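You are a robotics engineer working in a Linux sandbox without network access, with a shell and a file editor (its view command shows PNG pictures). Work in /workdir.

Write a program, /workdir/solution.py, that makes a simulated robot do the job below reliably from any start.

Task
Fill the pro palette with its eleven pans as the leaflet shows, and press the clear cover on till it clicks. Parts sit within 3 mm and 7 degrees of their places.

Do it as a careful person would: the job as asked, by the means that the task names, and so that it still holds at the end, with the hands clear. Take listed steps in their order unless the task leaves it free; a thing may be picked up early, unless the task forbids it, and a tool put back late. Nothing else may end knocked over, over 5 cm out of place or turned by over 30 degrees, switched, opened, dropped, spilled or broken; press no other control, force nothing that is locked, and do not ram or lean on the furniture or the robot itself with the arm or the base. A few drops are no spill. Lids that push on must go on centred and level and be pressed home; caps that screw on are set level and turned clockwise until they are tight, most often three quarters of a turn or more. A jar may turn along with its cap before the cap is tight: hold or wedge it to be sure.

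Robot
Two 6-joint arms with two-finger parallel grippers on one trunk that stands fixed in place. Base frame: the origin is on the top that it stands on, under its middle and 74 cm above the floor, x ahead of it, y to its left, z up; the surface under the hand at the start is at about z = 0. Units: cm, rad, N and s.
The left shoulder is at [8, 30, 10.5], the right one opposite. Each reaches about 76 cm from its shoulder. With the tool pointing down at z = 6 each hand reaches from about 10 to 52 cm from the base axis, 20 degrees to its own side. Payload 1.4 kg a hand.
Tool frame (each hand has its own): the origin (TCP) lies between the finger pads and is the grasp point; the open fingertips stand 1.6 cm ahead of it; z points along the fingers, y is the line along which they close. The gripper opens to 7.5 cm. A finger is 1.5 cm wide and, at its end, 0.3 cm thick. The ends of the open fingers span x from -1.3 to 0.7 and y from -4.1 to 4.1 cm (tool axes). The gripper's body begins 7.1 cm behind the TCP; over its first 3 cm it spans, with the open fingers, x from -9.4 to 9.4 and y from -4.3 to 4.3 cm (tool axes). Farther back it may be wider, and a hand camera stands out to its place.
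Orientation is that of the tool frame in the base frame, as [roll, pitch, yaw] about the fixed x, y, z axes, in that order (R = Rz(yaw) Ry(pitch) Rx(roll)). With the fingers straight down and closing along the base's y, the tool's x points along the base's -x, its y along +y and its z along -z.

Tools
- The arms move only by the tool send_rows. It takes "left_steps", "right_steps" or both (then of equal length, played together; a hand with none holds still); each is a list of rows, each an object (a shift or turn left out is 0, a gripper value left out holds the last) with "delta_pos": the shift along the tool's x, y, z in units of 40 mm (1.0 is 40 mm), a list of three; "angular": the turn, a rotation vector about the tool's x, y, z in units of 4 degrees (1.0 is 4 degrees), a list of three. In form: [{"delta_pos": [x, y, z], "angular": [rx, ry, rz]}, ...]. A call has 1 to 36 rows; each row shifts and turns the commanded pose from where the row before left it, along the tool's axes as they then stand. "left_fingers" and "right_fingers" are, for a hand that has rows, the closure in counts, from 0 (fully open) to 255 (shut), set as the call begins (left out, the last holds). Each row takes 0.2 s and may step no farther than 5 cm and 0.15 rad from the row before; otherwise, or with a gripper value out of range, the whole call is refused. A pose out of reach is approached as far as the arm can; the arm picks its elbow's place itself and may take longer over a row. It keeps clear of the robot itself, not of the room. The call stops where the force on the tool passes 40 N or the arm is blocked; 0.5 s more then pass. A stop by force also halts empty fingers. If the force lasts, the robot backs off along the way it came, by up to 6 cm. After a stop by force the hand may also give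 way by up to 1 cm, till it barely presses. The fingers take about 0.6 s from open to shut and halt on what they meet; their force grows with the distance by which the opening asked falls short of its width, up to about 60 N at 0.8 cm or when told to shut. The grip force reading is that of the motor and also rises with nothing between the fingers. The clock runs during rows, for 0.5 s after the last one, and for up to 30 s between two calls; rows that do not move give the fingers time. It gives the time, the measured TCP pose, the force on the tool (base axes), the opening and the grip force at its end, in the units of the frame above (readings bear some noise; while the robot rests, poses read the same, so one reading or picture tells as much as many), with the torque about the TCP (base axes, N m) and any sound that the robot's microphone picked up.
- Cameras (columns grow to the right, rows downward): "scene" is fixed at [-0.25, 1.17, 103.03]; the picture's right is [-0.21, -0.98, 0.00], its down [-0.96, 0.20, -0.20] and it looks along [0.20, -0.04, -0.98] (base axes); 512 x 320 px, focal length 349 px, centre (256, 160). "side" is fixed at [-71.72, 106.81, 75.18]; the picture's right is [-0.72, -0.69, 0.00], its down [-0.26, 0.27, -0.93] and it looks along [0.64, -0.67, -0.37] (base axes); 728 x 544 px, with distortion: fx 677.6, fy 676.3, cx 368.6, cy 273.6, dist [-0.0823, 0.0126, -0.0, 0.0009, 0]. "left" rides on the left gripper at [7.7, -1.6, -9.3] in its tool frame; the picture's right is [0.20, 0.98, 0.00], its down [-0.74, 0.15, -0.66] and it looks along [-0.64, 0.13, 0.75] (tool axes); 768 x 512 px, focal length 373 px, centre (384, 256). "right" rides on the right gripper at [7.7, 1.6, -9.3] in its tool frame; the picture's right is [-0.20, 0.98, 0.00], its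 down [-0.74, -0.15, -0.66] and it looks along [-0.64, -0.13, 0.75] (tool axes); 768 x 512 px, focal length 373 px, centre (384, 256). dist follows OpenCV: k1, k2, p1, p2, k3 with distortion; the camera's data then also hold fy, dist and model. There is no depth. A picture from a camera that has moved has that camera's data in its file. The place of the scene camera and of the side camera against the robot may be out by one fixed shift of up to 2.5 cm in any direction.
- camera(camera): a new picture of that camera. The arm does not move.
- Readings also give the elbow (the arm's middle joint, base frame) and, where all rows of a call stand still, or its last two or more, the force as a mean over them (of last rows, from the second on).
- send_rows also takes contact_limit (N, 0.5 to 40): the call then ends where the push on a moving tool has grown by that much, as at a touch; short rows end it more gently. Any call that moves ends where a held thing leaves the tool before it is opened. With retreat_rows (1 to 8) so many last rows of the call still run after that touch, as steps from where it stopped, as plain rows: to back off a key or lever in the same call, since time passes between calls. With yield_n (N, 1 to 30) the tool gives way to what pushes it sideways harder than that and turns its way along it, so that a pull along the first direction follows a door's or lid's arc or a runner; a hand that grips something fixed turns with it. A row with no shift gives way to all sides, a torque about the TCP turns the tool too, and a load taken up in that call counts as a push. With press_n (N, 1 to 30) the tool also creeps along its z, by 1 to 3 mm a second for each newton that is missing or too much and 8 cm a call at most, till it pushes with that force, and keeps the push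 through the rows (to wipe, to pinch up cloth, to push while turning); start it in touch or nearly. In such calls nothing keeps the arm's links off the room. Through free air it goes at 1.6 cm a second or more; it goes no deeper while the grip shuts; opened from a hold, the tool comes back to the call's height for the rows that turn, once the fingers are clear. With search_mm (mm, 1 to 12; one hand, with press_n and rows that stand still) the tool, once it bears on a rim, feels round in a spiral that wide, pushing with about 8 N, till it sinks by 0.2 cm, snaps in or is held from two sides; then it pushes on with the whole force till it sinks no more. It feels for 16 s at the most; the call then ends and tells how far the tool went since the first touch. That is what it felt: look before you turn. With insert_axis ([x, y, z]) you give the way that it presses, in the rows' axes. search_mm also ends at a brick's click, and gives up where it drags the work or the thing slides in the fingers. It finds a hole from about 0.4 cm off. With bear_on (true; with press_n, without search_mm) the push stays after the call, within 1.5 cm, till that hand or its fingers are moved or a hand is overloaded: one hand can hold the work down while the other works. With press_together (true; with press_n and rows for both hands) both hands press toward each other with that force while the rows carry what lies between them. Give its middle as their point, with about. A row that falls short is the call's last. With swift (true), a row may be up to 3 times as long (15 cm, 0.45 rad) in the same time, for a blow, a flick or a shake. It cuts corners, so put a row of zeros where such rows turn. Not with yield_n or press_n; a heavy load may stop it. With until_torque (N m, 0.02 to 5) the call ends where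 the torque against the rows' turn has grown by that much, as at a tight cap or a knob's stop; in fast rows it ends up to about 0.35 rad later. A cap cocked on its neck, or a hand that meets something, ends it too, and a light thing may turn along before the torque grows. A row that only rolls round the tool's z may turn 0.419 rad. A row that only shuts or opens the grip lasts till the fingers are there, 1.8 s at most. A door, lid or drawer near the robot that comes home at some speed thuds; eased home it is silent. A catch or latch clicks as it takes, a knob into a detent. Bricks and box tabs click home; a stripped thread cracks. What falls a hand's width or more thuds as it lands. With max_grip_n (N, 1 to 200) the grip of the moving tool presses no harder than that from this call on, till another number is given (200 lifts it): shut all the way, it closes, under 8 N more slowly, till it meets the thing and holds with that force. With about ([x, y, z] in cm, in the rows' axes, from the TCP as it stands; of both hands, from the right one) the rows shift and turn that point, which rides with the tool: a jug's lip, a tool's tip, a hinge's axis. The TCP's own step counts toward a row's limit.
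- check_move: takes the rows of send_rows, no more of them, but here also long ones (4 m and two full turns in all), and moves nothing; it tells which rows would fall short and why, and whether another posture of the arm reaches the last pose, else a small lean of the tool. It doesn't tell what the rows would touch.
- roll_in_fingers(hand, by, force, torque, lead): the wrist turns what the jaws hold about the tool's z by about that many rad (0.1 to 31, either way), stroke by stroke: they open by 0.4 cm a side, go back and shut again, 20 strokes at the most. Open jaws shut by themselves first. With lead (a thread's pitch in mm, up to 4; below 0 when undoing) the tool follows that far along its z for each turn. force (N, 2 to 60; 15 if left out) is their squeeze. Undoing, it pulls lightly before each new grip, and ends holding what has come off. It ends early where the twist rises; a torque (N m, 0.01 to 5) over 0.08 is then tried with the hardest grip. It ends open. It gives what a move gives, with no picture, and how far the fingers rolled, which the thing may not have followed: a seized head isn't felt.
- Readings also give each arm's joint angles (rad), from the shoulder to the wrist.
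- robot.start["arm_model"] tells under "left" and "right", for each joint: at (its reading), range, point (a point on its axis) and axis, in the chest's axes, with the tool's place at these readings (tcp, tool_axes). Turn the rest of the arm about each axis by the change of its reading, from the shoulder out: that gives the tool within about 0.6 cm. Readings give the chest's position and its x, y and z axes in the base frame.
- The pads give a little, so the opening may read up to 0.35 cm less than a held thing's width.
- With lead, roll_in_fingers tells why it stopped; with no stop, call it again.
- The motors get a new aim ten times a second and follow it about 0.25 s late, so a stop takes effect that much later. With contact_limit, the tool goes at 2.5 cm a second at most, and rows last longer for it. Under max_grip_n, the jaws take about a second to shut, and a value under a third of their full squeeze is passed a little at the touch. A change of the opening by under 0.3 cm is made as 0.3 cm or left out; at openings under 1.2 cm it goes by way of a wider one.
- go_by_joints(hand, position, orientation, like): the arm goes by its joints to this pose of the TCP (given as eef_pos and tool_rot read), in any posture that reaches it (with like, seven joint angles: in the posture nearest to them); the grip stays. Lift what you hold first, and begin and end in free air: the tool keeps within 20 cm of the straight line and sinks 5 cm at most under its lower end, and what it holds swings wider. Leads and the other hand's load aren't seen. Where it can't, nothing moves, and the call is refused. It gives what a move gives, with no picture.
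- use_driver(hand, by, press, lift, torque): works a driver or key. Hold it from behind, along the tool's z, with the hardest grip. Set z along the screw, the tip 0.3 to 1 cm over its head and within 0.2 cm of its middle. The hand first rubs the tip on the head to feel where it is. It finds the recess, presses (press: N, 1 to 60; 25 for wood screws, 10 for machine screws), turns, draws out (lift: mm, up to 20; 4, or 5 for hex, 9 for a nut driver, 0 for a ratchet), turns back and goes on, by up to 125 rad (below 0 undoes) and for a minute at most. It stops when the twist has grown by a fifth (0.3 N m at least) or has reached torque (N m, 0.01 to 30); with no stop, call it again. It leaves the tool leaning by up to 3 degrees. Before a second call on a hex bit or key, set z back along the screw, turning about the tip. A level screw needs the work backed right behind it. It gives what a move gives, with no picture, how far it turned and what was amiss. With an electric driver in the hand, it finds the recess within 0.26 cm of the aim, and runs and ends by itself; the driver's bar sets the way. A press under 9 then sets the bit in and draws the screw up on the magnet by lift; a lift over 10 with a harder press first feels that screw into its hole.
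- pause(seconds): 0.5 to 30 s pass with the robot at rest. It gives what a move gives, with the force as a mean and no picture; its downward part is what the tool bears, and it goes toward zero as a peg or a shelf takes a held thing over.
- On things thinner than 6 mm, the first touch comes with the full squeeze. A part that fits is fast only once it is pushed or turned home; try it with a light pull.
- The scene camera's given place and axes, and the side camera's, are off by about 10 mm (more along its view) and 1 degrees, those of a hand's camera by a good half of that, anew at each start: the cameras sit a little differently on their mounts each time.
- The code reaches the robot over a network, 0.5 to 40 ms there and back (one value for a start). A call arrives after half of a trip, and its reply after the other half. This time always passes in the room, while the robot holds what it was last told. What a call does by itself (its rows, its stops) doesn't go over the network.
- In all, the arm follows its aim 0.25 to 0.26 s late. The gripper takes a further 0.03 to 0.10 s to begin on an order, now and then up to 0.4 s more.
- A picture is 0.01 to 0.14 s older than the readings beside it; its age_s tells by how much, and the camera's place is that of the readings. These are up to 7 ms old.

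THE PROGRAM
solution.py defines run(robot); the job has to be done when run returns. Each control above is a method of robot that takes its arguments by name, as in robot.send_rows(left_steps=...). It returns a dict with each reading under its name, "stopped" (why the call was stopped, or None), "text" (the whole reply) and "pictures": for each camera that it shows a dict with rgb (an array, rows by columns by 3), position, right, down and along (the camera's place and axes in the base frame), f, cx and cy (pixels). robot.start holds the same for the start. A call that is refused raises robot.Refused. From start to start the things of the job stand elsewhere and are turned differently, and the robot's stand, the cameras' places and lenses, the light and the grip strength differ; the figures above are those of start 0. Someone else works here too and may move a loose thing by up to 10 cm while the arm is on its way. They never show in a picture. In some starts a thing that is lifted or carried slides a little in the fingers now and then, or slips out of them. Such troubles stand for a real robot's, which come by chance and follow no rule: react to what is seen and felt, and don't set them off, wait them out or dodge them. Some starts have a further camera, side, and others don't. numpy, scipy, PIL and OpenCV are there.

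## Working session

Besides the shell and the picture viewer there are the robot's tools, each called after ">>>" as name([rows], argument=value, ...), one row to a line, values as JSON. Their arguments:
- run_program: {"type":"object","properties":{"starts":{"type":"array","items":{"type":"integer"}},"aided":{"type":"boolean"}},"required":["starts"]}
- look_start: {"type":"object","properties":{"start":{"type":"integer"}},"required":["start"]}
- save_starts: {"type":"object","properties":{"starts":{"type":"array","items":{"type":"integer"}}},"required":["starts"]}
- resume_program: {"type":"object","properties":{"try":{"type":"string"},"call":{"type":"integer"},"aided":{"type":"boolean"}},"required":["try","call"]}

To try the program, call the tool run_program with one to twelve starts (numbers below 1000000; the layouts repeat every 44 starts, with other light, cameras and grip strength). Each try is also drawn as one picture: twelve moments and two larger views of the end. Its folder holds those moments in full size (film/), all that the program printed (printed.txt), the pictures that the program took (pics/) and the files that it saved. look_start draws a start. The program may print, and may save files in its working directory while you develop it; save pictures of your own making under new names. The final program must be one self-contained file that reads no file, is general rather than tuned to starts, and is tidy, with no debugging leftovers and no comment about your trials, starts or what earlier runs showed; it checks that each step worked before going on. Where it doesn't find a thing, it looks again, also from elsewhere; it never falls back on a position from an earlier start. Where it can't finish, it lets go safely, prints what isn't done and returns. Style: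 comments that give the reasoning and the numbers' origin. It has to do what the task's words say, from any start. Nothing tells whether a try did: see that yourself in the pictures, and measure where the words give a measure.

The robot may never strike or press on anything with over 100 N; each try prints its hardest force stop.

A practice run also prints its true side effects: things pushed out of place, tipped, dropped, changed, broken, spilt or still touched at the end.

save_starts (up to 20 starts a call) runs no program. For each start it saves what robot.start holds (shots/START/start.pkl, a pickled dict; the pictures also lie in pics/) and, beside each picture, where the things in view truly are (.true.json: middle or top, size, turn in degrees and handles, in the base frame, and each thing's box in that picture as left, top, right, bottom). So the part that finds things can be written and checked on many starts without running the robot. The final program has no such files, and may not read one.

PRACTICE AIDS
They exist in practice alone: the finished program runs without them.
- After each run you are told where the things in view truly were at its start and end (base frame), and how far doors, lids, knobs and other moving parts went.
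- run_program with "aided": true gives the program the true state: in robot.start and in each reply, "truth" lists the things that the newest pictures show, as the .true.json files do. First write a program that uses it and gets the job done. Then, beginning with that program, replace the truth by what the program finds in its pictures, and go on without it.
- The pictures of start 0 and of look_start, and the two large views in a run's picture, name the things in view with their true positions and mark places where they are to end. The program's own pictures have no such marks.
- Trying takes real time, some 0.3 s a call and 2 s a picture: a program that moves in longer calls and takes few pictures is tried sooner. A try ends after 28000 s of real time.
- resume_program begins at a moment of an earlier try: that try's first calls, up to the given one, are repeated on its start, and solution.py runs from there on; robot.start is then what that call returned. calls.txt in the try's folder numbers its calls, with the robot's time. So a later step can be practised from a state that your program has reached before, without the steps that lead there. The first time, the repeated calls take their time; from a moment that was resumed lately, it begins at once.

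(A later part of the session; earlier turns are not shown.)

```bash
cd /workdir/src; cat d_arm* e_find*
```

```text
# ---------------------------------------------------------------- where the hands truly are

class Calibration:
    """A Kalman filter for what the motor readings don't tell, fed by every sight of the palette.

    For each arm: a fixed error of each joint, its sag under the arm's weight, its backlash, a
    remainder that changes as the arm moves on, and the camera's seat. Then the palette's pose.
    """
    OFFSET, SAG, BACKLASH, REST, MOUNT = (np.arange(6) + 6 * k for k in range(5))
    FIRST = {"left": 0, "right": 30}
    PALETTE = np.arange(60, 66)
    REST_SPREAD = 0.002

    def __init__(self):
        arm = np.r_[[0.02, 0.025, 0.025, 0.04, 0.04, 0.04], [0.004] * 3, [0.01] * 3, [0.003] * 6,
                    [self.REST_SPREAD] * 6, [0.02] * 3, [0.003] * 3]
        self.x = np.zeros(66)
        self.P = np.diag(np.square(np.r_[arm, arm, np.zeros(6)]))
        self.mounts, self.palette_guess = {}, None
        # The joints' errors turn the hand by degrees, but they shift its fingertips by some millimetres only.
        for hand, (swing, radius) in itertools.product(SIDE, ((-0.6, 24), (0, 42), (0.6, 30))):
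            T = around(hand, swing, radius, 5)
            q = inverse(hand, T)
            H = jacobian(hand, q, T[:3, 3])[:3] @ self.pattern(hand, q, np.zeros(6))
            self.P -= self.P @ H.T @ np.linalg.solve(H @ self.P @ H.T + 0.7 ** 2 * np.eye(3), H @ self.P)

    def part(self, hand, name):
        return self.FIRST[hand] + name

    def pattern(self, hand, q, slack):
        """The matrix that turns the state into the six joint errors."""
        A = np.zeros((6, 66))
        for name, factor in ((self.OFFSET, 1), (self.SAG, gravity_torque(hand, q)), (self.BACKLASH, slack), (self.REST, 1)):
            A[range(6), self.part(hand, name)] = factor
        return A

    def error(self, hand, q, slack):
        return self.pattern(hand, q, slack) @ self.x

    def mount(self, hand):
        return self.mounts[hand] @ to_pose(self.x[self.part(hand, self.MOUNT)])

    @property
    def palette(self):
        return self.palette_guess @ to_pose(self.x[self.PALETTE])

    def place_palette(self, T):
        """Starts the palette anew, lying flat at about this place."""
        self.palette_guess = frame(rz(yaw_of(T)), (T[0, 3], T[1, 3], PALETTE_TOP))
        self.x[self.PALETTE] = self.P[self.PALETTE] = self.P[:, self.PALETTE] = 0
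        self.P[self.PALETTE, self.PALETTE] = np.square([5, 5, 0.03, 0.002, 0.002, 0.2])

    def loosen_palette(self, by):
        """The palette may have been pushed this far (cm) over the board."""
        self.P[self.PALETTE, self.PALETTE] += np.square([by, by, 0, 0, 0, by / 10])

    def moved(self, hand, by):
        """The remainder is forgotten as the joints move on."""
        rest, keep = self.part(hand, self.REST), np.exp(-np.abs(by) / 0.3 - 0.03)
        self.x[rest] *= keep
        self.P[rest] *= keep[:, None]
        self.P[:, rest] *= keep
        self.P[rest, rest] += self.REST_SPREAD ** 2 * (1 - keep ** 2)

    def predict(self, hand, q, slack):
        """The palette before the camera, and how that changes with the state."""
        A, palette = self.pattern(hand, q, slack), self.palette
        true = q + A @ self.x
        seen = inv(forward(hand, true) @ self.mount(hand)) @ palette
        H = -np.kron(np.eye(2), palette[:3, :3].T) @ jacobian(hand, true, palette[:3, 3]) @ A
        back = seen[:3, :3].T
        H[:, self.part(hand, self.MOUNT)] = -np.block([[back, back @ np.cross(np.eye(3), seen[:3, 3]).T],
                                                       [np.zeros((3, 3)), back]])
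        H[:, self.PALETTE] = np.eye(6)
        return seen, H

    def surprise(self, hand, q, slack, fit):
        """How many standard deviations a fit lies from what was expected."""
        seen, H = self.predict(hand, q, slack)
        miss = to_vector(inv(seen) @ fit.pose)
        return np.sqrt(abs(miss @ fit.information @ np.linalg.solve(H @ self.P @ H.T @ fit.information + np.eye(6), miss)))

    def update(self, hand, q, slack, fit):
        before = self.x.copy()
        for _ in range(3):
            seen, H = self.predict(hand, q, slack)
            gain = self.P @ H.T @ fit.information @ np.linalg.inv(H @ self.P @ H.T @ fit.information + np.eye(6))
            self.x = before + gain @ (to_vector(inv(seen) @ fit.pose) + H @ (self.x - before))
        self.P -= gain @ H @ self.P
        self.P = (self.P + self.P.T) / 2


# ---------------------------------------------------------------- moving an arm

# How far each joint stays behind its command (rad) when it moves down and up: its friction.
LAG = np.array([[-7, -19, -18, -12, -13, -14], [5, 14, 13, 11, 11, 13]]) / 1000
BACKLASH = 0.004
FULL_GAP = 7.5


class Setback(Exception):
    """A step didn't work out; it is tried again in another way."""


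def row(start, end):
    step = to_vector(inv(start) @ end)
    return {"delta_pos": (step[:3] / 4).tolist(), "angular": (step[3:] / (4 * DEG)).tolist()}


def pieces(start, end, length, turn):
    """Into how many pieces of at most this length and turn the way between two poses falls."""
    step = to_vector(inv(start) @ end)
    return int(max(np.linalg.norm(step[:3]) / length, np.linalg.norm(step[3:]) / turn)) + 1


class Arm:
    """One arm. `q` and `command` are in the motors' terms; all else is where the arm truly is."""

    def __init__(self, robot, hand, calibration):
        self.robot, self.hand, self.calibration = robot, hand, calibration
        self.q, self.slack, self.lag = None, np.zeros(6), LAG.copy()
        self.held, self.hold = None, None  # what the fingers hold, and its pose in the tool frame
        self.width, self.stretch = 0.0, 1.0  # its width, and a factor that corrects its distance from the camera
        self.command, self.clicked, self.partner = None, False, None
        self.read(robot.start)

    def read(self, reply):
        h = self.hand
        pose = frame(Rotation.from_euler("xyz", reply[h + "_tool_rot"]).as_matrix(), reply[h + "_eef_pos"])
        q = np.array(reply[h + "_joint angles"])[[0, 1, 3, 4, 5, 6]]  # the third of the seven never moves
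        from_pose = inverse(h, pose)
        if from_pose is not None and np.abs(from_pose - q).max() < 0.004:
            q = from_pose  # the pose is given to 0.1 mm, which the rounded joint angles would spoil
        if self.q is not None:
            self.slack = np.clip(self.slack + (q - self.q) / BACKLASH, -1, 1)
            self.calibration.moved(h, q - self.q)
        self.q, self.text, self.gap = q, reply["text"], reply[h + "_finger_gap"]
        self.clicked |= any("heard" in line and ("snap" in line or "click" in line) for line in self.text.splitlines())

    @property
    def joints(self):
        return self.q + self.calibration.error(self.hand, self.q, self.slack)

    @property
    def tool(self):
        return forward(self.hand, self.joints)

    def reading(self, joints):
        return joints - self.calibration.error(self.hand, joints, np.zeros(6))

    def solve(self, T, margin=0.05):
        """The joint angles for a tool pose; None near a joint's end or with the elbow almost straight."""
        joints = inverse(self.hand, T)
        if joints is None or joints[2] < 0.45 + 3 * margin:
            return None
        reading = self.reading(joints)
        return joints if (reading > Q_LOW + margin).all() and (reading < Q_HIGH - margin).all() else None

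    def resync(self):
        """Rows count from the commanded pose. Where that isn't known, it is set to the present one."""
        if self.command is None:
            self.command, T = self.q.copy(), forward(self.hand, self.q)
            try:
                self.read(self.robot.go_by_joints(
                    hand=self.hand, position=T[:3, 3].tolist(), like=np.insert(self.q, 2, 0).tolist(),
                    orientation=Rotation.from_matrix(T[:3, :3]).as_euler("xyz").tolist()))
            except self.robot.Refused:
                pass  # the present pose is then the best guess, and the lags that are learnt take up the rest

    def cut(self, a, b):
        """The way between two joint commands in pieces that a row may have (5 cm, 0.15 rad)."""
        if pieces(forward(self.hand, a), forward(self.hand, b), 4.8, 0.14) == 1:
            return [b]
        return self.cut(a, (a + b) / 2) + self.cut((a + b) / 2, b)

    def send(self, commands, gap=None, **options):
        """Sends joint commands as rows."""
        h, path = self.hand, [self.command]
        if gap is not None:
            options[h + "_fingers"] = int(np.clip(round(255 * (1 - gap / FULL_GAP)), 0, 255))
        for command in commands:
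            path += self.cut(path[-1], command)
        for first in range(0, len(path) - 1, 36):
            poses = [forward(h, q) for q in path[first:first + 37]]
            try:
                reply = self.robot.send_rows(**{h + "_steps": [row(a, b) for a, b in zip(poses, poses[1:])]}, **options)
            except self.robot.Refused as why:
                raise Setback(f"a move of the {h} arm was refused: {why}")
            self.read(reply)
            trouble = reply["stopped"] or ("out of reach" in self.text and "a row was out of reach")
            if "commanded pose is now the measured one" in self.text:  # that goes for both arms
                self.partner.read(reply)
                self.command, self.partner.command = self.q.copy(), None
            elif trouble or "press_n" in options:
                self.command = None
            else:
                self.command = path[first + len(poses) - 1]
            if self.held is not None and self.gap < self.width - 0.6:
                raise Setback(f"the {self.let_go().name} slipped out")
            if trouble and "press_n" not in options:
                raise Setback(f"the {h} arm stopped: {trouble}")

    def follow(self, path, free=True, settle=3, **options):
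        """Runs through these joint angles, each command leading its joint by the friction's lag.

        In free air the lag that is left at the end is learnt, so a repeated move comes closer.
        """
        self.resync()
        commands, command, at, slack, way = [], self.command, self.q, self.slack, np.zeros(6)
        backlash = self.calibration.x[self.calibration.part(self.hand, Calibration.BACKLASH)]
        for goal in map(self.reading, path):
            ahead = goal - backlash * slack - at
            moves = np.abs(ahead) > 0.0012
            way, slack = np.where(moves, np.sign(ahead), way), np.where(moves, np.sign(ahead), slack)
            at = np.where(moves, goal - backlash * slack, at)
            command = np.where(moves, at + np.where(way > 0, self.lag[1], self.lag[0]), command)
            commands.append(command)
        self.send(commands + commands[-1:] * settle, **options)
        if free and np.abs(command - self.q).max() > 0.045:
            self.command = None  # twice what friction explains: the command isn't what it was thought to be
        elif free:
            for j in np.flatnonzero(way):
                k = int(way[j] > 0)
                self.lag[k, j] += 0.4 * (np.clip(command[j] - self.q[j], LAG[k, j] - 0.012, LAG[k, j] + 0.012) - self.lag[k, j])

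    def straight(self, start, end, step):
        """The joint angles along a straight move of the tool."""
        count, d = pieces(start, end, step, 0.08), to_vector(inv(start) @ end)
        path = [self.solve(start @ to_pose(d * k / count), -0.02) for k in range(1, count + 1)]
        if any(joints is None for joints in path):
            raise Setback(f"a straight move is out of the {self.hand} arm's reach")
        return path

    def line(self, T, step, **options):
        self.follow(self.straight(self.tool, T, step), **options)

    def dipped(self, joints, point, z):
        """The joint angles at which the shoulder alone has brought a point of the tool frame to height z."""
        joints = joints.copy()
        for _ in range(2):
            at = apply(forward(self.hand, joints), point)
            joints[1] += (z - at[2]) / jacobian(self.hand, joints, at)[2, 1]
        return joints

    def trim(self, point, target):
        """Corrects the wrist till a dip of the shoulder would take `point` to within 0.4 mm of `target`.

        Joints stick and slip, so each move ends some 0.5 mm off by chance: the fewer move, the better.
        """
        for _ in range(7):
            joints = self.dipped(self.joints, point, target[2])
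            miss = (target - apply(forward(self.hand, joints), point))[:2]
            if np.linalg.norm(miss) < 0.04:
                return
            turn = np.linalg.solve(jacobian(self.hand, joints, target)[:2, 3:5], miss)
            self.follow([self.joints + np.r_[0, 0, 0, np.clip(turn, -0.02, 0.02), 0]], settle=2)

    def take(self, part, hold):
        self.held, self.hold, self.stretch = part, hold, 1.0
        self.width = self.gap + 0.13  # the pads give that much

    def let_go(self):
        """Forgets the held part, which now has to be looked for under the hand."""
        part, self.held = self.held, None
        part.note(self.tool @ self.hold, np.inf)
        return part

    def stay(self, rows, **options):
        """Rows that stand still, while the fingers move or the tool presses."""
        self.resync()
        self.send([self.command] * rows, **options)


# ---------------------------------------------------------------- finding things

GAMMA = 1.6  # blur mixes light, not pixel values: at this gamma a colour's edge shows where it truly is


class View:
    """A hand-camera picture, white-balanced on the grey fingers, with the readings that go with it."""

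    def __init__(self, arm, rgb):
        self.hand, self.calibration, self.q, self.slack = arm.hand, arm.calibration, arm.q, arm.slack
        self.mask = finger_mask(self.calibration.mount(self.hand), arm.gap)
        image = prepare(rgb)
        white = image[:400][cv2.erode(self.mask, np.ones((25, 25), np.uint8))[:400] > 0].mean(0)
        clipped, image = np.clip((image - 244) / 8, 0, 1), image * (white.mean() / white)
        self.image = image + clipped * (image.max(2, keepdims=True) - image)  # or overexposed white would come out tinted
        self.light = np.percentile(self.image[self.mask == 0].mean(1), 85)

    @property
    def camera(self):
        q = self.q + self.calibration.error(self.hand, self.q, self.slack)
        return forward(self.hand, q) @ self.calibration.mount(self.hand)

    def linear(self):
        return 200 * (np.maximum(self.image, 0) / 200) ** GAMMA

    def on_plane(self, pixels, z):
        """Where the rays through these pixels meet a level plane (far off if they miss it)."""
        camera = self.camera
        rays = np.c_[(pixels - CENTRE) / FOCAL, np.ones(len(pixels))] @ camera[:3, :3].T
        return camera[:3, 3] + rays * (z - camera[2, 3]) / np.minimum(rays[:, 2:], -0.01)

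    def scan(self, evidence, points, weights, places, yaws):
        """For a model stood at each yaw and place on the table, the evidence at its points."""
        back = inv(self.camera)
        evidence = (evidence * (self.mask == 0)).astype(np.float32)
        origins = apply(back, np.c_[places, np.zeros(len(places))]).astype(np.float32)
        scores = []
        for yaw in yaws:
            P = origins[:, None] + (points @ (back[:3, :3] @ rz(yaw)).T).astype(np.float32)
            u = np.where(P[..., 2:] > 2, project(P), -9).astype(np.float32)
            scores.append(cv2.remap(evidence, u[..., 0], u[..., 1], cv2.INTER_NEAREST) @ weights)
        return np.array(scores)


def workplace(step):
    """Places on the table that an arm can reach (60 cm from its axis, with the hand tilted out)."""
    places = grid(np.arange(TABLE_BACK, 64, step), span(72, step))
    reach = np.min([np.linalg.norm(places - shoulder(hand)[:2], axis=1) for hand in SIDE], 0)
    return places[(reach < 60) & (reach > 8)]


def best_places(scores, places, yaws, count):
    """The best (score, place, yaw) of a scan, clearly apart from each other."""
    scores, best = scores.copy(), []
    for _ in range(count):
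        i, j = np.unravel_index(scores.argmax(), scores.shape)
        best.append((scores[i, j], places[j], yaws[i]))
        scores[np.ix_(np.abs(wrap(yaws - yaws[i], np.pi)) < 0.4, np.linalg.norm(places - places[j], axis=1) < 4)] = -np.inf
    return best


def spread_of(fit):
    """How well the picture alone fixes a fit's place (cm)."""
    return np.sqrt(np.trace(np.linalg.inv(fit.information + np.diag([1e-2] * 3 + [1e2] * 3))[:3, :3]))


def palette_edges(pans, eye):
    """The palette's outline as seen from `eye` (its frame), its empty wells and its seated pans."""
    rims = [(INSERT_HALF, 0, 0.4), (CASE_HALF, -CASE_EDGE, 0.5), (CASE_HALF, BOARD_TOP - PALETTE_TOP, 2.2)]
    rims = [Edges(*rectangle(*half, z, 20, corner), GREY) for half, z, corner in rims]
    # On each side only the rim that stands out farthest, seen from there, meets the light board.
    outermost = np.argmax([((rim.points - eye) * rim.out).sum(1) / (eye[2] - rim.points[:, 2]) for rim in rims], 0)
    edges = rims[0][outermost == 0] + rims[1][outermost == 1] + rims[2][outermost == 2]
    for pan in pans:
        if pan.seated:
            points, out = pan.outline(-PAN_RIM)
            edges += Edges(apply(pan.seat, points), out, -chroma(pan.colour), ceiling=0, play=WELL_PLAY)
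        else:
            points, out = pan.outline(WELL_PLAY, SEAT_DEPTH - PAN_HEIGHT)
            edges += Edges(apply(pan.seat, points), out, GREY)
    return edges


def fit_palette(view, pans, guess, mask, reaches):
    edges = palette_edges(pans, inv(guess)[:3, 3])
    behind_pans = np.zeros_like(mask)
    for pan in pans:
        if pan.seated:
            cover_up(behind_pans, apply(guess @ pan.seat, pan.hull(0.1)))
    edges = edges[visible(behind_pans, edges.in_picture(guess)[0]) | (edges.points[:, 2] > 0)]
    return Fit(view.image, mask, edges, guess, [1, 1, 1, 0.06, 0.06, 0.06], reaches, view.light / 100)


def refit_palette(view, pans, guess, mask):
    """The palette's fit from a guess that may be 3 cm and 8 degrees out."""
    edges = palette_edges(pans, inv(guess)[:3, 3])[::3]
    turned = [guess @ frame(rz(yaw)) for yaw in span(8, 2) * DEG]
    guess = slide(view.image, mask, edges, turned, grid(span(3, 0.25), span(3, 0.25), span(2.4, 1.2)), 2, 0.04)
    return fit_palette(view, pans, guess, mask, (10, 7, 5, 3, 2, 2))


def find_palette(view, pans):
    """A dark oblong with a light surround, proved by its wells. Returns its fit, or None."""
    dark = np.clip((0.62 - cv2.GaussianBlur(view.image[..., 0], (0, 0), 3) / view.light) / 0.15, -1, 1)
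    inside = np.c_[grid(span(5.4, 1.8), span(8.4, 2.1)), np.full(63, PALETTE_TOP)]
    around = rectangle(CASE_HALF[0] + 2.2, CASE_HALF[1] + 2.2, BOARD_TOP + 1, 12, 0.5)[0]
    weights = np.r_[np.full(len(inside), 0.6 / len(inside)), np.full(len(around), -0.4 / len(around))]
    places, yaws = workplace(1.5), np.arange(-90, 90, 10) * DEG
    for score, place, yaw in best_places(view.scan(dark, np.vstack([inside, around]), weights, places, yaws), places, yaws, 2):
        for turn in (0, np.pi) if score > 0.45 else ():
            fit = refit_palette(view, pans, inv(view.camera) @ frame(rz(yaw + turn), (*place, PALETTE_TOP)), view.mask)
            if fit.match > 0.68 and fit.seen > 200:
                return fit
    return None


def find_leaflet(views):
    """The leaflet's pose, from its pattern of dark pictures in all these views; or None."""
    left, up = grid(span(27, 1.5), np.arange(1.5, 26, 1.5)).T
    printed = sum(dark * (left > a) * (left < b) * (up > c) * (up < d) for a, b, c, d, dark in LEAFLET_PRINT)
    points, weights = on_leaflet(left, up), (printed - printed.mean()) / np.sum((printed - printed.mean()) ** 2)
    darkness = []
    for view in views:
        grey = cv2.GaussianBlur(view.image.mean(2), (0, 0), 3)
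        darkness.append(np.clip(1 - grey / np.maximum(cv2.dilate(grey, np.ones((91, 91), np.uint8)), 1), 0, 0.6) - 0.15)
    places, yaws = grid(np.arange(36, 62, 1.5), span(48, 1.5)), span(12, 6) * DEG
    for step in (0.4, None):
        scores = sum(view.scan(dark, points, weights, places, yaws) for view, dark in zip(views, darkness))
        score, place, yaw = best_places(scores, places, yaws, 1)[0]
        if step:
            places, yaws = place + grid(span(2, step), span(2, step)), yaw + span(4.5, 1.5) * DEG
    return frame(rz(yaw), (*place, 0)) if score > 0.3 else None  # a view of the whole sheet would score 1


def fit_cover(view, guess, spread, reaches):
    """Fits both edges of the gold band; the clear body itself hardly shows."""
    inner = np.array(CASE_HALF) - BAND_WIDTH
    edges = Edges(*rectangle(*CASE_HALF, 0, 30, 0.5), -chroma(GOLD)) + Edges(*rectangle(*inner, 0, 30, 0.5), chroma(GOLD))
    return Fit(view.image, view.mask, edges, guess, spread, reaches, view.light / 120)


def find_cover(view, places, height):
    """A thin gold frame at about this height. Returns its fit, or None."""
    gold = (view.image @ chroma(GOLD).astype(np.float32)) / (view.image.mean(2) + 20)
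    thin = cv2.morphologyEx(cv2.GaussianBlur(gold, (0, 0), 1), cv2.MORPH_TOPHAT, np.ones((23, 23), np.uint8))
    band = np.clip(thin / 0.09 - 0.4, 0, 1)
    points = rectangle(*CASE_HALF, height, 16, 0.5)[0]
    weights, yaws = np.full(len(points), 1 / len(points)), np.arange(-90, 90, 6) * DEG
    wide, narrow = (cv2.GaussianBlur(cv2.dilate(band, np.ones((k, k), np.uint8)), (0, 0), k / 4) - 0.3 for k in (19, 7))
    best = None
    for score, place, yaw in best_places(view.scan(wide, points, weights, places, yaws), places, yaws, 4):
        if score < 0.12:
            break
        near, turns = place + grid(span(1.6, 0.2), span(1.6, 0.2)), yaw + span(6, 1.5) * DEG
        _, place, yaw = best_places(view.scan(narrow, points, weights, near, turns), near, turns, 1)[0]
        guess = inv(view.camera) @ frame(rz(yaw), (*place, height))
        fit = fit_cover(view, guess, [1, 1, 0.6, 0.06, 0.06, 0.08], (16, 12, 8, 5, 3, 2, 2))
        if fit.match > 0.65 and fit.seen > 100 and spread_of(fit) < 0.5:
            if best is None or fit.match ** 2 * fit.seen > best.match ** 2 * best.seen:
                best = fit
    return best


def tint(colour):
    """A colour's hue and saturation as a point in a plane, whatever its brightness."""
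    r, g, b = colour / max(np.mean(colour), 1)
    return np.array([r - (g + b) / 2, 0.866 * (g - b)])


def tint_error(pan, colour):
    """Under 1 for the pan's own colour. Its hue holds to a few degrees, but glare pales it, a dark one to under half."""
    own, seen = tint(pan.colour), tint(colour)
    own = own * np.clip(seen @ own / (own @ own), 1 / (1 + (76 / pan.colour.mean()) ** 2.2), 1)
    return np.linalg.norm(seen - own) / (0.06 + 0.24 * np.linalg.norm(own))


def fit_pan(view, pan, guess, shift_by, lift_by, tilt_by, reaches, held=False):
    """Fits the edge between a pan's colour and its metal rim."""
    spread = [shift_by, shift_by, lift_by, tilt_by, tilt_by, 1e-3 if pan.is_round else 0.3]
    weakest = 0.6 + 0.025 * np.linalg.norm(pan.colour - pan.colour.mean())
    outline = pan.outline(-(SQUARE_RIM if len(pan.symmetry) == 4 and not held else PAN_RIM))
    edges = Edges(*outline, -chroma(pan.colour), ceiling=0)
    if np.linalg.norm(guess[:3, 3]) < 23:
        # This near, the rim is wide enough to show its own tint and, round a dark pan, its brightness.
        # That counts: a tenth of a pixel is 0.25 mm in a held pan's distance.
        metal, colour, dark = unit(METAL ** GAMMA), pan.colour ** GAMMA, np.clip(2 - pan.colour.mean() / 80, 0, 1)
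        edges = Edges(*outline, unit(metal * (colour @ metal) - colour) + 0.15 * metal * dark)
    mask = view.mask * (not held)  # the fingers hide nothing of a held pan's top
    fit = Fit(view.linear, mask, edges, guess, spread, reaches, weakest)
    inner = project(apply(fit.pose, pan.outline(-0.7)[0]))
    colours = sample(view.image, inner[None])[0][visible(view.mask, inner)]
    lit = colours[np.argsort(-colours.sum(1))[:len(colours) // (3 if held else 1)]]  # the fingers' shade drains the colour
    if len(colours) < 10 or fit.seen < 16 or tint_error(pan, np.median(lit, 0)) > 1:
        fit.match = 0.0
    return fit


def even_patches(view):
    """The outline and colour of each patch of even colour, at three tolerances."""
    soft = cv2.GaussianBlur(view.image, (0, 0), 0.9)
    slope = np.hypot(cv2.Sobel(soft, cv2.CV_32F, 1, 0), cv2.Sobel(soft, cv2.CV_32F, 0, 1)).max(2) / 8 / view.light
    for limit in (0.018, 0.009, 0.04):
        even = ((slope < limit) & (view.mask == 0)).astype(np.uint8)
        even = cv2.morphologyEx(even, cv2.MORPH_OPEN, np.ones((2, 2), np.uint8))
        _, labels, boxes, _ = cv2.connectedComponentsWithStats(even, connectivity=4)
        for label, (x, y, w, h, area) in enumerate(boxes):
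            if label and 20 < area < 60000 and area > 0.25 * w * h:
                patch = labels[y:y + h, x:x + w] == label
                outline = cv2.convexHull(cv2.findNonZero(patch.astype(np.uint8)))[:, 0] + [x, y]
                yield outline, np.median(soft[y:y + h, x:x + w][patch], 0)


def find_pans(view, pans, ground, hidden):
    """Each of these pans that shows in the view, with its fit.

    ground(point) is the height of what a pan would lie on there; hidden(eye, point) rules out
    places behind the leaflet, whose print shows pans too.
    """
    camera, found = view.camera, {}
    for outline, colour in even_patches(view):
        for pan in pans:
            # A pan shows 0.8 to 1.75 times its own brightness, by the light's angle.
            shade = colour.mean() / pan.colour.mean() * 190 / max(view.light, 150)
            if tint_error(pan, colour) > 1 or not 0.55 < shade < 2 or (pan in found and found[pan].match > 0.9):
                continue
            middle = view.on_plane(outline, BOARD_TOP + PAN_HEIGHT).mean(0)
            top = ground(middle) + PAN_HEIGHT
            (x, y), size, angle = cv2.minAreaRect(view.on_plane(outline, top)[:, :2].astype(np.float32))
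            middle = np.array([x, y, top])
            distance = np.linalg.norm(middle - camera[:3, 3])
            # The patch lacks the blurred border, some 3 px wide.
            scale = (np.sort(size) + 6 * distance / FOCAL) / (2 * np.array(pan.half))
            if distance > 60 or scale[0] < 0.45 or scale[1] < 0.6 or scale.max() > 1.8 or hidden(camera[:3, 3], middle):
                continue
            guess = inv(camera) @ frame(rz((angle + 90 * (size[0] > size[1])) * DEG), middle)
            fit = fit_lying_pan(view, pan, guess)
            if fit.match > max(0.8, found[pan].match if pan in found else 0):
                found[pan] = fit
    return found


def fit_lying_pan(view, pan, guess):
    """Most pans lie flat, but one may lean on the board's edge or on the rim of a well."""
    reach = int(np.clip(0.45 * FOCAL / guess[2, 3], 4, 12))
    reaches = (reach, reach, (reach + 2) // 2, 2, 2)
    flat = fit_pan(view, pan, guess, 1, 0.4, 0.015, reaches)
    free = fit_pan(view, pan, flat.pose, 1, 0.5, 0.3, reaches[2:])
    if flat.match > 0.85 and (free.match < flat.match - 0.1 or tilt_of(view.camera @ free.pose) < 5 * DEG):
        return flat
    for way in np.arange(4) * np.pi / 2 if free.match < 0.9 else ():
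        leaning = guess @ to_pose([0, 0, 0, 0.45 * np.cos(way), 0.45 * np.sin(way), 0])
        free = max(free, fit_pan(view, pan, leaning, 1, 0.5, 0.3, reaches), key=lambda fit: fit.match)
    return free if tilt_of(view.camera @ free.pose) < 55 * DEG else flat
```

```bash
cd /workdir/src; cat f_plan* g_scene*
```

```text
# ---------------------------------------------------------------- keeping clear of things
# An arm and what it holds are a set of balls (x, y, z, radius). Everything else is a block with
# rounded upright edges. The robot's own sizes come from the tool's description and from where
# check_move says that the arm would meet the robot's body; they agree with that to about 3 mm.

TRAVEL_HEIGHT = 5.2  # of fingertips and held things: 1 cm over the cover's handle, the highest thing that lies about
PLATE_EDGE = 39.5    # how far the arms' plates reach to each side
WORK_HALF = 58       # the table is free for this far to each side of the palette
LEAFLET_MARGIN = 1.2  # its place is known to about that
OWN_MARGIN = 0.5     # from the robot's body, as a command leads the arm by about that


@functools.cache
def hand_balls(hand, gap):
    """The fingers, slice by slice (z, outward from the pad, radius, the balls' x), the gripper's body and the camera."""
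    slices = ((1.3, 0.15, 0.17, (0.42, 0, -0.42)), (0.95, 0.18, 0.2, (0.4, -0.15, -0.7)),
              (0.6, 0.21, 0.22, (0.37, -0.35, -1.05)), (-0.4, 0.3, 0.32, (0.3, -0.8, -1.9)),
              (-1.5, 0.42, 0.45, (0.2, -1.3, -2.8)), (-3.2, 0.8, 0.85, (-0.1, -2.1, -4.1)),
              (-5.3, 1.2, 1.3, (-0.6, -3.3, -6)))
    fingers = [[x, s * (y + gap / 2), z, radius] for s in (1, -1) for z, y, radius, xs in slices for x in xs]
    body = [[x, y, -6.6, 0.6] for x in (-9, -6.75, -4.5, -2.25, 0) for y in (-3.85, -1.3, 1.3, 3.85)
            if x in (-9, 0) or abs(y) > 3]
    body += [[x, y, -9, 1.3] for x in (-8.1, -4.5, -1) for y in (-3, 3)] + [[-3.5, 0, z, 3.5] for z in (-11, -14, -17)]
    camera = [[8.6, -1.9 * SIDE[hand], -10.7, 1.5], [4.7, -SIDE[hand], -11, 0.8], [1, 0, -12, 0.8]]
    return np.array(fingers + body + camera)


def tool_balls(hand, gap, held=None, hold=None):
    balls = hand_balls(hand, round(gap, 1))
    if held is None:
        return balls
    points = apply(hold, held.hull())
    return np.vstack([balls, np.c_[points, np.full(len(points), 0.01)]])


def arm_balls(hand, joints, in_tool):
    """The balls of the hand and forearm, and those of the shoulder and upper arm."""
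    tool, p, axes = chain(hand, joints)
    wrist = [[*(p[4] + SIDE[hand] * d * axes[4]), 3.1] for d in (4.4, 6.8)] + [[*p[3], 3.6], [*(p[3] + p[4]) / 2, 3.3]]
    forearm = [[*(p[3] + t * (p[2] - p[3]) + [0, 0, 3 * t]), 3.6 + t] for t in (0.2, 0.4, 0.6, 0.8, 1)]
    upper = [[*(0.8 * p[1] + 0.2 * p[0] - [0, 0, 0.9]), 5.6], [*(p[1] + 0.134 * (p[2] - p[1])), 4.9]]
    upper += [[*(p[1] + t * (p[2] - p[1])), 3.8] for t in (0.3, 0.4, 0.5, 0.6, 0.75)]
    return np.vstack([np.c_[apply(tool, in_tool[:, :3]), in_tool[:, 3]], wrist, forearm]), np.array(upper)


def block(top, half, height, radius=0.0, margin=0.0):
    """An obstacle that hangs `height` under the pose `top`; `margin` is to be kept from it."""
    return inv(top @ shift(z=-height / 2)), np.array([half[0] - radius, half[1] - radius, height / 2, radius, margin])


def blocks_of(part, margin=0.0):
    blocks = [block(part.pose, part.half, part.height, part.half[0] * part.is_round, margin)]
    if part.is_cover:
        blocks.append(block(part.pose @ shift(z=HANDLE_HEIGHT), HANDLE_HALF, HANDLE_HEIGHT, 0, margin))
    return blocks


def floor(height):
    return block(shift(z=height), (300, 300), 50)


@functools.cache
def robot_blocks():
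    """The scene camera's post (foot, collar and leaning pole) and the arms' plates."""
    post = [block(shift(z=5.3), (5.45, 5.45), 6, 5.45), block(shift(z=9.9), (3.4, 3.4), 6, 3.4),
            block(shift(0.45, 0, 8) @ frame(ry(-0.35)) @ shift(z=45), (2.3, 2.3), 45, 2.3)]
    return post + [block(shift(*shoulder(hand)[:2], 5.1), (3.2, 10.3), 6, 3.2, 1.35) for hand in SIDE]


def distances(points, blocks):
    """From each point to each block, less the block's margin."""
    poses, sizes = (np.array(column) for column in zip(*blocks))
    out = np.abs(np.einsum("bij,pj->pbi", poses[:, :3, :3], points) + poses[:, :3, 3]) - sizes[:, :3]
    level_, upright = out[..., :2], out[..., 2]
    level_ = np.linalg.norm(np.maximum(level_, 0), axis=2) + np.minimum(level_.max(2), 0) - sizes[:, 3]
    return np.hypot(np.maximum(level_, 0), np.maximum(upright, 0)) + np.minimum(np.maximum(level_, upright), 0) - sizes[:, 4]


def between(a, b):
    """The least distance between two sets of balls."""
    return (np.linalg.norm(a[:, None, :3] - b[:, :3], axis=2) - a[:, 3:] - b[:, 3]).min()


class Room:
    """What one arm, with these balls in its tool frame, has to keep clear of."""

    def __init__(self, arm, in_tool, blocks, other_arm):
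        self.arm, self.in_tool, self.blocks, self.other_arm = arm, in_tool, blocks, other_arm

    def from_robot(self, balls, upper):
        return min((distances(balls[:, :3], robot_blocks()) - balls[:, 3:]).min(), between(balls[:len(self.in_tool)], upper))

    def clearance(self, joints):
        balls, upper = arm_balls(self.arm.hand, joints, self.in_tool)
        own = self.from_robot(balls, upper)
        if own < 4:  # the controller guards the robot's body too, and it goes by the motors' readings
            own = min(own, self.from_robot(*arm_balls(self.arm.hand, self.arm.reading(joints), self.in_tool)) - OWN_MARGIN)
        things = (distances(balls[:, :3], self.blocks) - balls[:, 3:]).min()
        return min(own, things, between(np.vstack([balls, upper]), self.other_arm) - 2)

    def leg(self, a, b, least):
        """A way straight in the joints, but with the tool's height changing evenly; None with less room than `least`."""
        hand, path = self.arm.hand, {}
        start, end = forward(hand, a), forward(hand, b)
        count = int(max(np.linalg.norm(jacobian(hand, q, T[:3, 3])[:3] @ (b - a)) for q, T in ((a, start), (b, end))) / 2.6)
        count = max(count, int(np.abs(b - a).max() / 0.09), pieces(start, end, 2.6, 0.09))
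        for k in sorted(range(1, count), key=lambda k: -(k & -k)):  # coarse steps first: a blocked leg is soon known
            even = a + k / count * (b - a)
            T = forward(hand, even)
            T[2, 3] = start[2, 3] + k / count * (end[2, 3] - start[2, 3])
            joints = self.arm.solve(T, 0.0)
            path[k] = even if joints is None else joints
            if self.clearance(path[k]) < least:
                return None
        return [path[k] for k in range(1, count)] + [b]

    def way_points(self, ends):
        """Yields poses to go by: first the handy ones, then ever more for the tight spots."""
        hand, tools = self.arm.hand, [forward(self.arm.hand, end) for end in ends]
        swings, rolls = -SIDE[hand] * ends[:, 0], SIDE[hand] * ends[:, 5]
        yield ([shift(z=rise) @ T for T in tools for rise in (2, 6)]
               + [around(hand, *values) for values in itertools.product(swings, (22, 31), (9, 13), {0, *rolls.round(1)})])
        yield ([shift(*away * way[:2], rise) @ T
                for T in tools for way in circle(1, 0, 8)[0] for away, rise in ((3, 1), (8, 3))]
               + [shift(z=rise) @ forward(hand, np.r_[q, end[1:]])
                  for end in ends for q in np.linspace(*ends[:, 0], 5) for rise in (0.5, 3)])
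        low, high = [min(swings) - 0.3, 13, 6, min(rolls) - 0.6, -0.8], [max(swings) + 0.3, 34, 16, max(rolls) + 0.6, 0.5]
        yield [around(hand, *values) for values in np.random.default_rng(0).uniform(low, high, (150, 5))]

    def route(self, goal):
        """The shortest clear way from where the arm is; or None."""
        nodes, legs = [self.arm.joints, goal], {}
        for poses in self.way_points(np.array(nodes)):
            nodes += [joints for joints in map(self.arm.solve, poses) if joints is not None]
            path = self.shortest(nodes, legs)
            if path is not None:
                return path
        return None

    def shortest(self, nodes, legs):
        """From the first node to the second. A leg is checked, and noted in `legs`, only once a best way wants it."""
        # The arm cuts corners by up to 1 cm; less is accepted only where an end itself has less.
        room = np.minimum([self.clearance(joints) for joints in nodes], 1.0)
        length = np.linalg.norm((np.array(nodes)[:, None] - np.array(nodes)) * [3, 3, 3, 1, 1, 0.6], axis=2) + 0.1
        length[2 + np.flatnonzero(room[2:] < min(room[:2].max(), 0.6))] = np.inf
        for _ in range(1000):
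            before, stops = dijkstra(length, indices=0, return_predecessors=True)[1], [1]
            if before[1] < 0:
                break
            while stops[0] != 0:
                stops.insert(0, before[stops[0]])
            for i, j in zip(stops, stops[1:]):
                if (i, j) not in legs:
                    legs[i, j] = self.leg(nodes[i], nodes[j], min(room[i], room[j]) - 0.2)
                if legs[i, j] is None:
                    length[i, j] = np.inf
                    break
            else:
                return [joints for i, j in zip(stops, stops[1:]) for joints in legs[i, j] + [nodes[j]]]
        return None


# ---------------------------------------------------------------- ways to grip a part

class Grip:
    """`hold` is the part's pose in the tool frame, `width` what lies between the pads, `gap` their
    opening on the way down; `cost` is what speaks against this grip."""

    def __init__(self, yaw, pitch, tip_height, width, spare, cost):
        # Pitched, a corner of the fingertip (0.55 cm from its middle) reaches lowest.
        tip = frame(pointing_down(yaw, pitch), (0, 0, tip_height + 0.55 * abs(np.sin(pitch))))
        self.hold = inv(tip @ shift(z=-TIP))
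        self.pitch, self.width, self.gap, self.cost = pitch, width, min(width + 2 * spare, FULL_GAP), cost
        # The way out, in the part's frame. Steep pitches serve in tight spots, where the hand has to back out as well.
        self.way = -pointing_down(yaw, 0.7 * pitch * (abs(pitch) > 20 * DEG))[:, 2]


def grips_of(part):
    if part.is_cover:  # by the handle, best lengthwise, as the pads then leave it least play
        return [Grip(k * np.pi / 2, pitch * DEG, 0.3, 2 * HANDLE_HALF[1 - k % 2], 0.9, k % 2 + abs(pitch) / 10)
                for k in range(4) for pitch in (0, 10, -10, 20)]
    # A seated pan stands out by 0.8 cm: the fingertips may reach down 0.65 cm of that. A round pan
    # comes to sit some 1 mm deeper in the fingers than it was aimed at.
    yaws = np.arange(24) * np.pi / 12 if part.is_round else np.arange(4) * np.pi / 2
    width = lambda yaw: 2 * part.half[1 - round(yaw / (np.pi / 2)) % 2]
    return [Grip(yaw, pitch * DEG, 0.12 * part.is_round - depth, width(yaw), spare, cost + (pitch / 20) ** 2)
            for yaw in yaws for pitch in (0, *np.outer((8, 15, 22, 29, 36, 43, 50), (1, -1)).flat)
            for depth, spare, cost in ((0.65, 0.8, 0), (0.65, 0.4, 0.5), (0.45, 0.25, 2))]


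# ---------------------------------------------------------------- what is known of the table

class Scene:
    """Where everything was last seen, and what that means for the arms."""

    def __init__(self, calibration):
        self.calibration = calibration
        self.pans = make_pans()
        self.cover = Part("cover", GOLD, CASE_HALF, COVER_HEIGHT, (0, 0))
        self.leaflet, self.leaflet_margin = None, LEAFLET_MARGIN
        # A wall may stand right beside an arm's plate. This much (cm to each side) is known to be free.
        self.free = {hand: PLATE_EDGE for hand in SIDE}

    @property
    def parts(self):
        return self.pans + [self.cover]

    @property
    def has_palette(self):
        return self.calibration.palette_guess is not None

    def seat_of(self, part):
        return self.calibration.palette @ part.seat

    def tall_blocks(self):
        blocks = []
        for hand, s in SIDE.items():
            free = max(self.free[hand], s * self.calibration.palette[1, 3] + WORK_HALF if self.has_palette else 0)
            blocks.append(block(shift(0, s * (free + 50), 100), (150, 50), 150))
        if self.leaflet is None:  # till it is found, nothing goes farther ahead than the fingers stood at the start
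            return blocks + [block(shift(72, 0, 14), (26, 100), 14), block(shift(77, 0, 30), (26, 100), 16)]
        sheet = self.leaflet @ frame(ry(LEAFLET_LEAN)) @ shift(2, 0, LEAFLET_LENGTH)
        return blocks + [block(sheet, (2, LEAFLET_HALF), LEAFLET_LENGTH, 0, self.leaflet_margin)]

    def ground_blocks(self, sunk=0.0):
        palette = shift(z=-sunk) @ level(self.calibration.palette)
        return [floor(-sunk), block(palette @ shift(BOARD_MIDDLE, 0, BOARD_TOP - PALETTE_TOP), BOARD_HALF, 3),
                block(palette @ shift(z=-0.05), CASE_HALF, 3),
                block(palette @ shift(z=1.4 - PALETTE_TOP), np.add(CASE_HALF, 0.9), 3)]  # its brackets, 1.4 cm high

    def part_blocks(self, but):
        for part in self.parts:
            if part.seated:
                part.pose = self.seat_of(part)
        return [b for part in self.parts if part is not but and part.pose is not None for b in blocks_of(part)]

    def ground(self, point):
        """The height of what a thing would lie on there."""
        x, y, _ = apply(inv(self.calibration.palette), point)
        if abs(x) < CASE_HALF[0] and abs(y) < CASE_HALF[1]:
            return PALETTE_TOP
        return BOARD_TOP if abs(x - BOARD_MIDDLE) < BOARD_HALF[0] and abs(y) < BOARD_HALF[1] else 0.0

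    def top_under(self, part, pose):
        """The height at which a part would meet something on its way straight down from this pose."""
        points, blocks = apply(pose, part.hull()) * [1, 1, 0], self.ground_blocks() + self.part_blocks(part)
        return next(z for z in np.arange(TRAVEL_HEIGHT, -1, -0.1) if distances(points + z * UP, blocks).min() < 0.05)

    def hidden(self, eye, points):
        """Whether the leaflet stands between the eye and a point, or the point is off the work table."""
        points = np.asarray(points)
        off_table = points[..., 0] < TABLE_BACK
        if self.has_palette:
            off_table |= np.abs(points[..., 1] - self.calibration.palette[1, 3]) > WORK_HALF - 5
        if self.leaflet is None:
            return off_table | (points[..., 0] > 44)
        back = inv(self.leaflet @ frame(ry(LEAFLET_LEAN)))
        eye, points = apply(back, eye), apply(back, points)
        crossing = eye + (points - eye) * (eye[0] / np.minimum(eye[0] - points[..., :1], -1e-6))
        return off_table | (points[..., 0] > 0) & (np.abs(crossing[..., 1]) < LEAFLET_HALF + 0.5)

    def sight(self, camera, mask, points):
        """How well a camera there would show each point: 1 up to 28 cm away, 0 from 55 cm on."""
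        P = apply(inv(camera), points)
        shown = (P[:, 2] > 3) & visible(mask, project(P)) & ~self.hidden(camera[:3, 3], points)
        return shown * np.clip((55 - np.linalg.norm(P, axis=1)) / 27, 0, 1)

    def see_palette(self, view, mask, afresh=False):
        """Fits the palette, if it shows, and lets the calibration learn from it."""
        calibration, state = self.calibration, (view.hand, view.q, view.slack)
        good = lambda fit: fit is not None and fit.match > 0.7 and fit.seen > 80
        fit = None
        if self.has_palette:
            guess = calibration.predict(*state)[0]
            fit = fit_palette(view, self.pans, guess, mask, (7, 4, 2, 2))
            if fit.seen > 200 and fit.match < 0.8:
                fit = max(fit, refit_palette(view, self.pans, guess, mask), key=lambda fit: fit.match)
        if afresh and not good(fit):
            fit = find_palette(view, self.pans)
        if not good(fit):
            return False
        if not self.has_palette:
            calibration.place_palette(view.camera @ fit.pose)
        if calibration.surprise(*state, fit) > 7:
            if fit.match < 0.8 or fit.seen < 200:
                return False
            calibration.loosen_palette(1.0)
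        calibration.update(*state, fit)
        return True

    def see_parts(self, view, parts):
        """Notes where these parts lie, if the view shows them better than before or elsewhere."""
        camera = view.camera
        fits = find_pans(view, [part for part in parts if not part.is_cover], self.ground, self.hidden)
        if self.cover in parts:
            fit = None
            if self.cover.pose is not None:
                fit = fit_cover(view, inv(camera) @ self.cover.pose, [1, 1, 0.6, 0.06, 0.06, 0.08], (16, 12, 8, 5, 3, 2, 2))
            if fit is None or (fit.seen > 100 and fit.match < 0.65):
                fit = find_cover(view, workplace(1.2), BOARD_TOP + COVER_HEIGHT)
            if fit is None:  # it may have fallen onto the palette
                places = self.calibration.palette[:2, 3] + grid(span(13, 1.2), span(17, 1.2))
                fit = find_cover(view, places, PALETTE_TOP + COVER_HEIGHT)
            if fit is not None and fit.match > 0.65 and fit.seen > 100:
                fits[self.cover] = fit
        for part, fit in fits.items():
            pose, doubt = camera @ fit.pose, (0.02 * np.linalg.norm(fit.pose[:3, 3]) + spread_of(fit)) * (6 - 5 * fit.match)
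            moved = (part.pose is not None and np.linalg.norm((pose - part.pose)[:3, 3]) > doubt + part.doubt + 1
                     and self.sight(camera, view.mask, part.pose[None, :3, 3])[0] > 0.5)
            # Half seen, the cover's gold handle can pass for a pan.
            is_handle = (not part.is_cover and self.cover.pose is not None
                         and np.linalg.norm((pose - self.cover.pose)[:2, 3]) < 4)
            if (doubt < part.doubt or moved) and not is_handle:
                part.note(pose, doubt)

    def misfit(self, part, pose):
        """How far a part at this pose is from home: sideways, upward, tilted, turned."""
        off = inv(self.seat_of(part)) @ pose
        foot = apply(off, [0, 0, -part.height])
        turn = 0.0 if part.is_round else wrap(yaw_of(off), part.symmetry[1])
        return np.hypot(foot[0], foot[1]), off[2, 3], tilt_of(off), abs(turn)

    def is_home(self, view, part):
        """Whether the view shows the part in its seat. Off it, a pan is 0.6 cm higher or leans by 6 degrees and more."""
        guess = inv(view.camera) @ self.seat_of(part)
        if part.is_cover:
            fit = fit_cover(view, guess, [0.3, 0.3, 0.3, 0.03, 0.03, 0.03], (8, 5, 3, 2, 2))
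        else:
            fit = fit_pan(view, part, guess, 0.08, 0.3, 0.1, (7, 4, 2, 2))
        aside, above, tilt, turn = self.misfit(part, view.camera @ fit.pose)
        is_level = tilt < (2 if part.is_cover else 5) * DEG
        return fit.match > 0.7 and aside < 0.25 and -0.45 < above < 0.2 and is_level and turn < 5 * DEG
```

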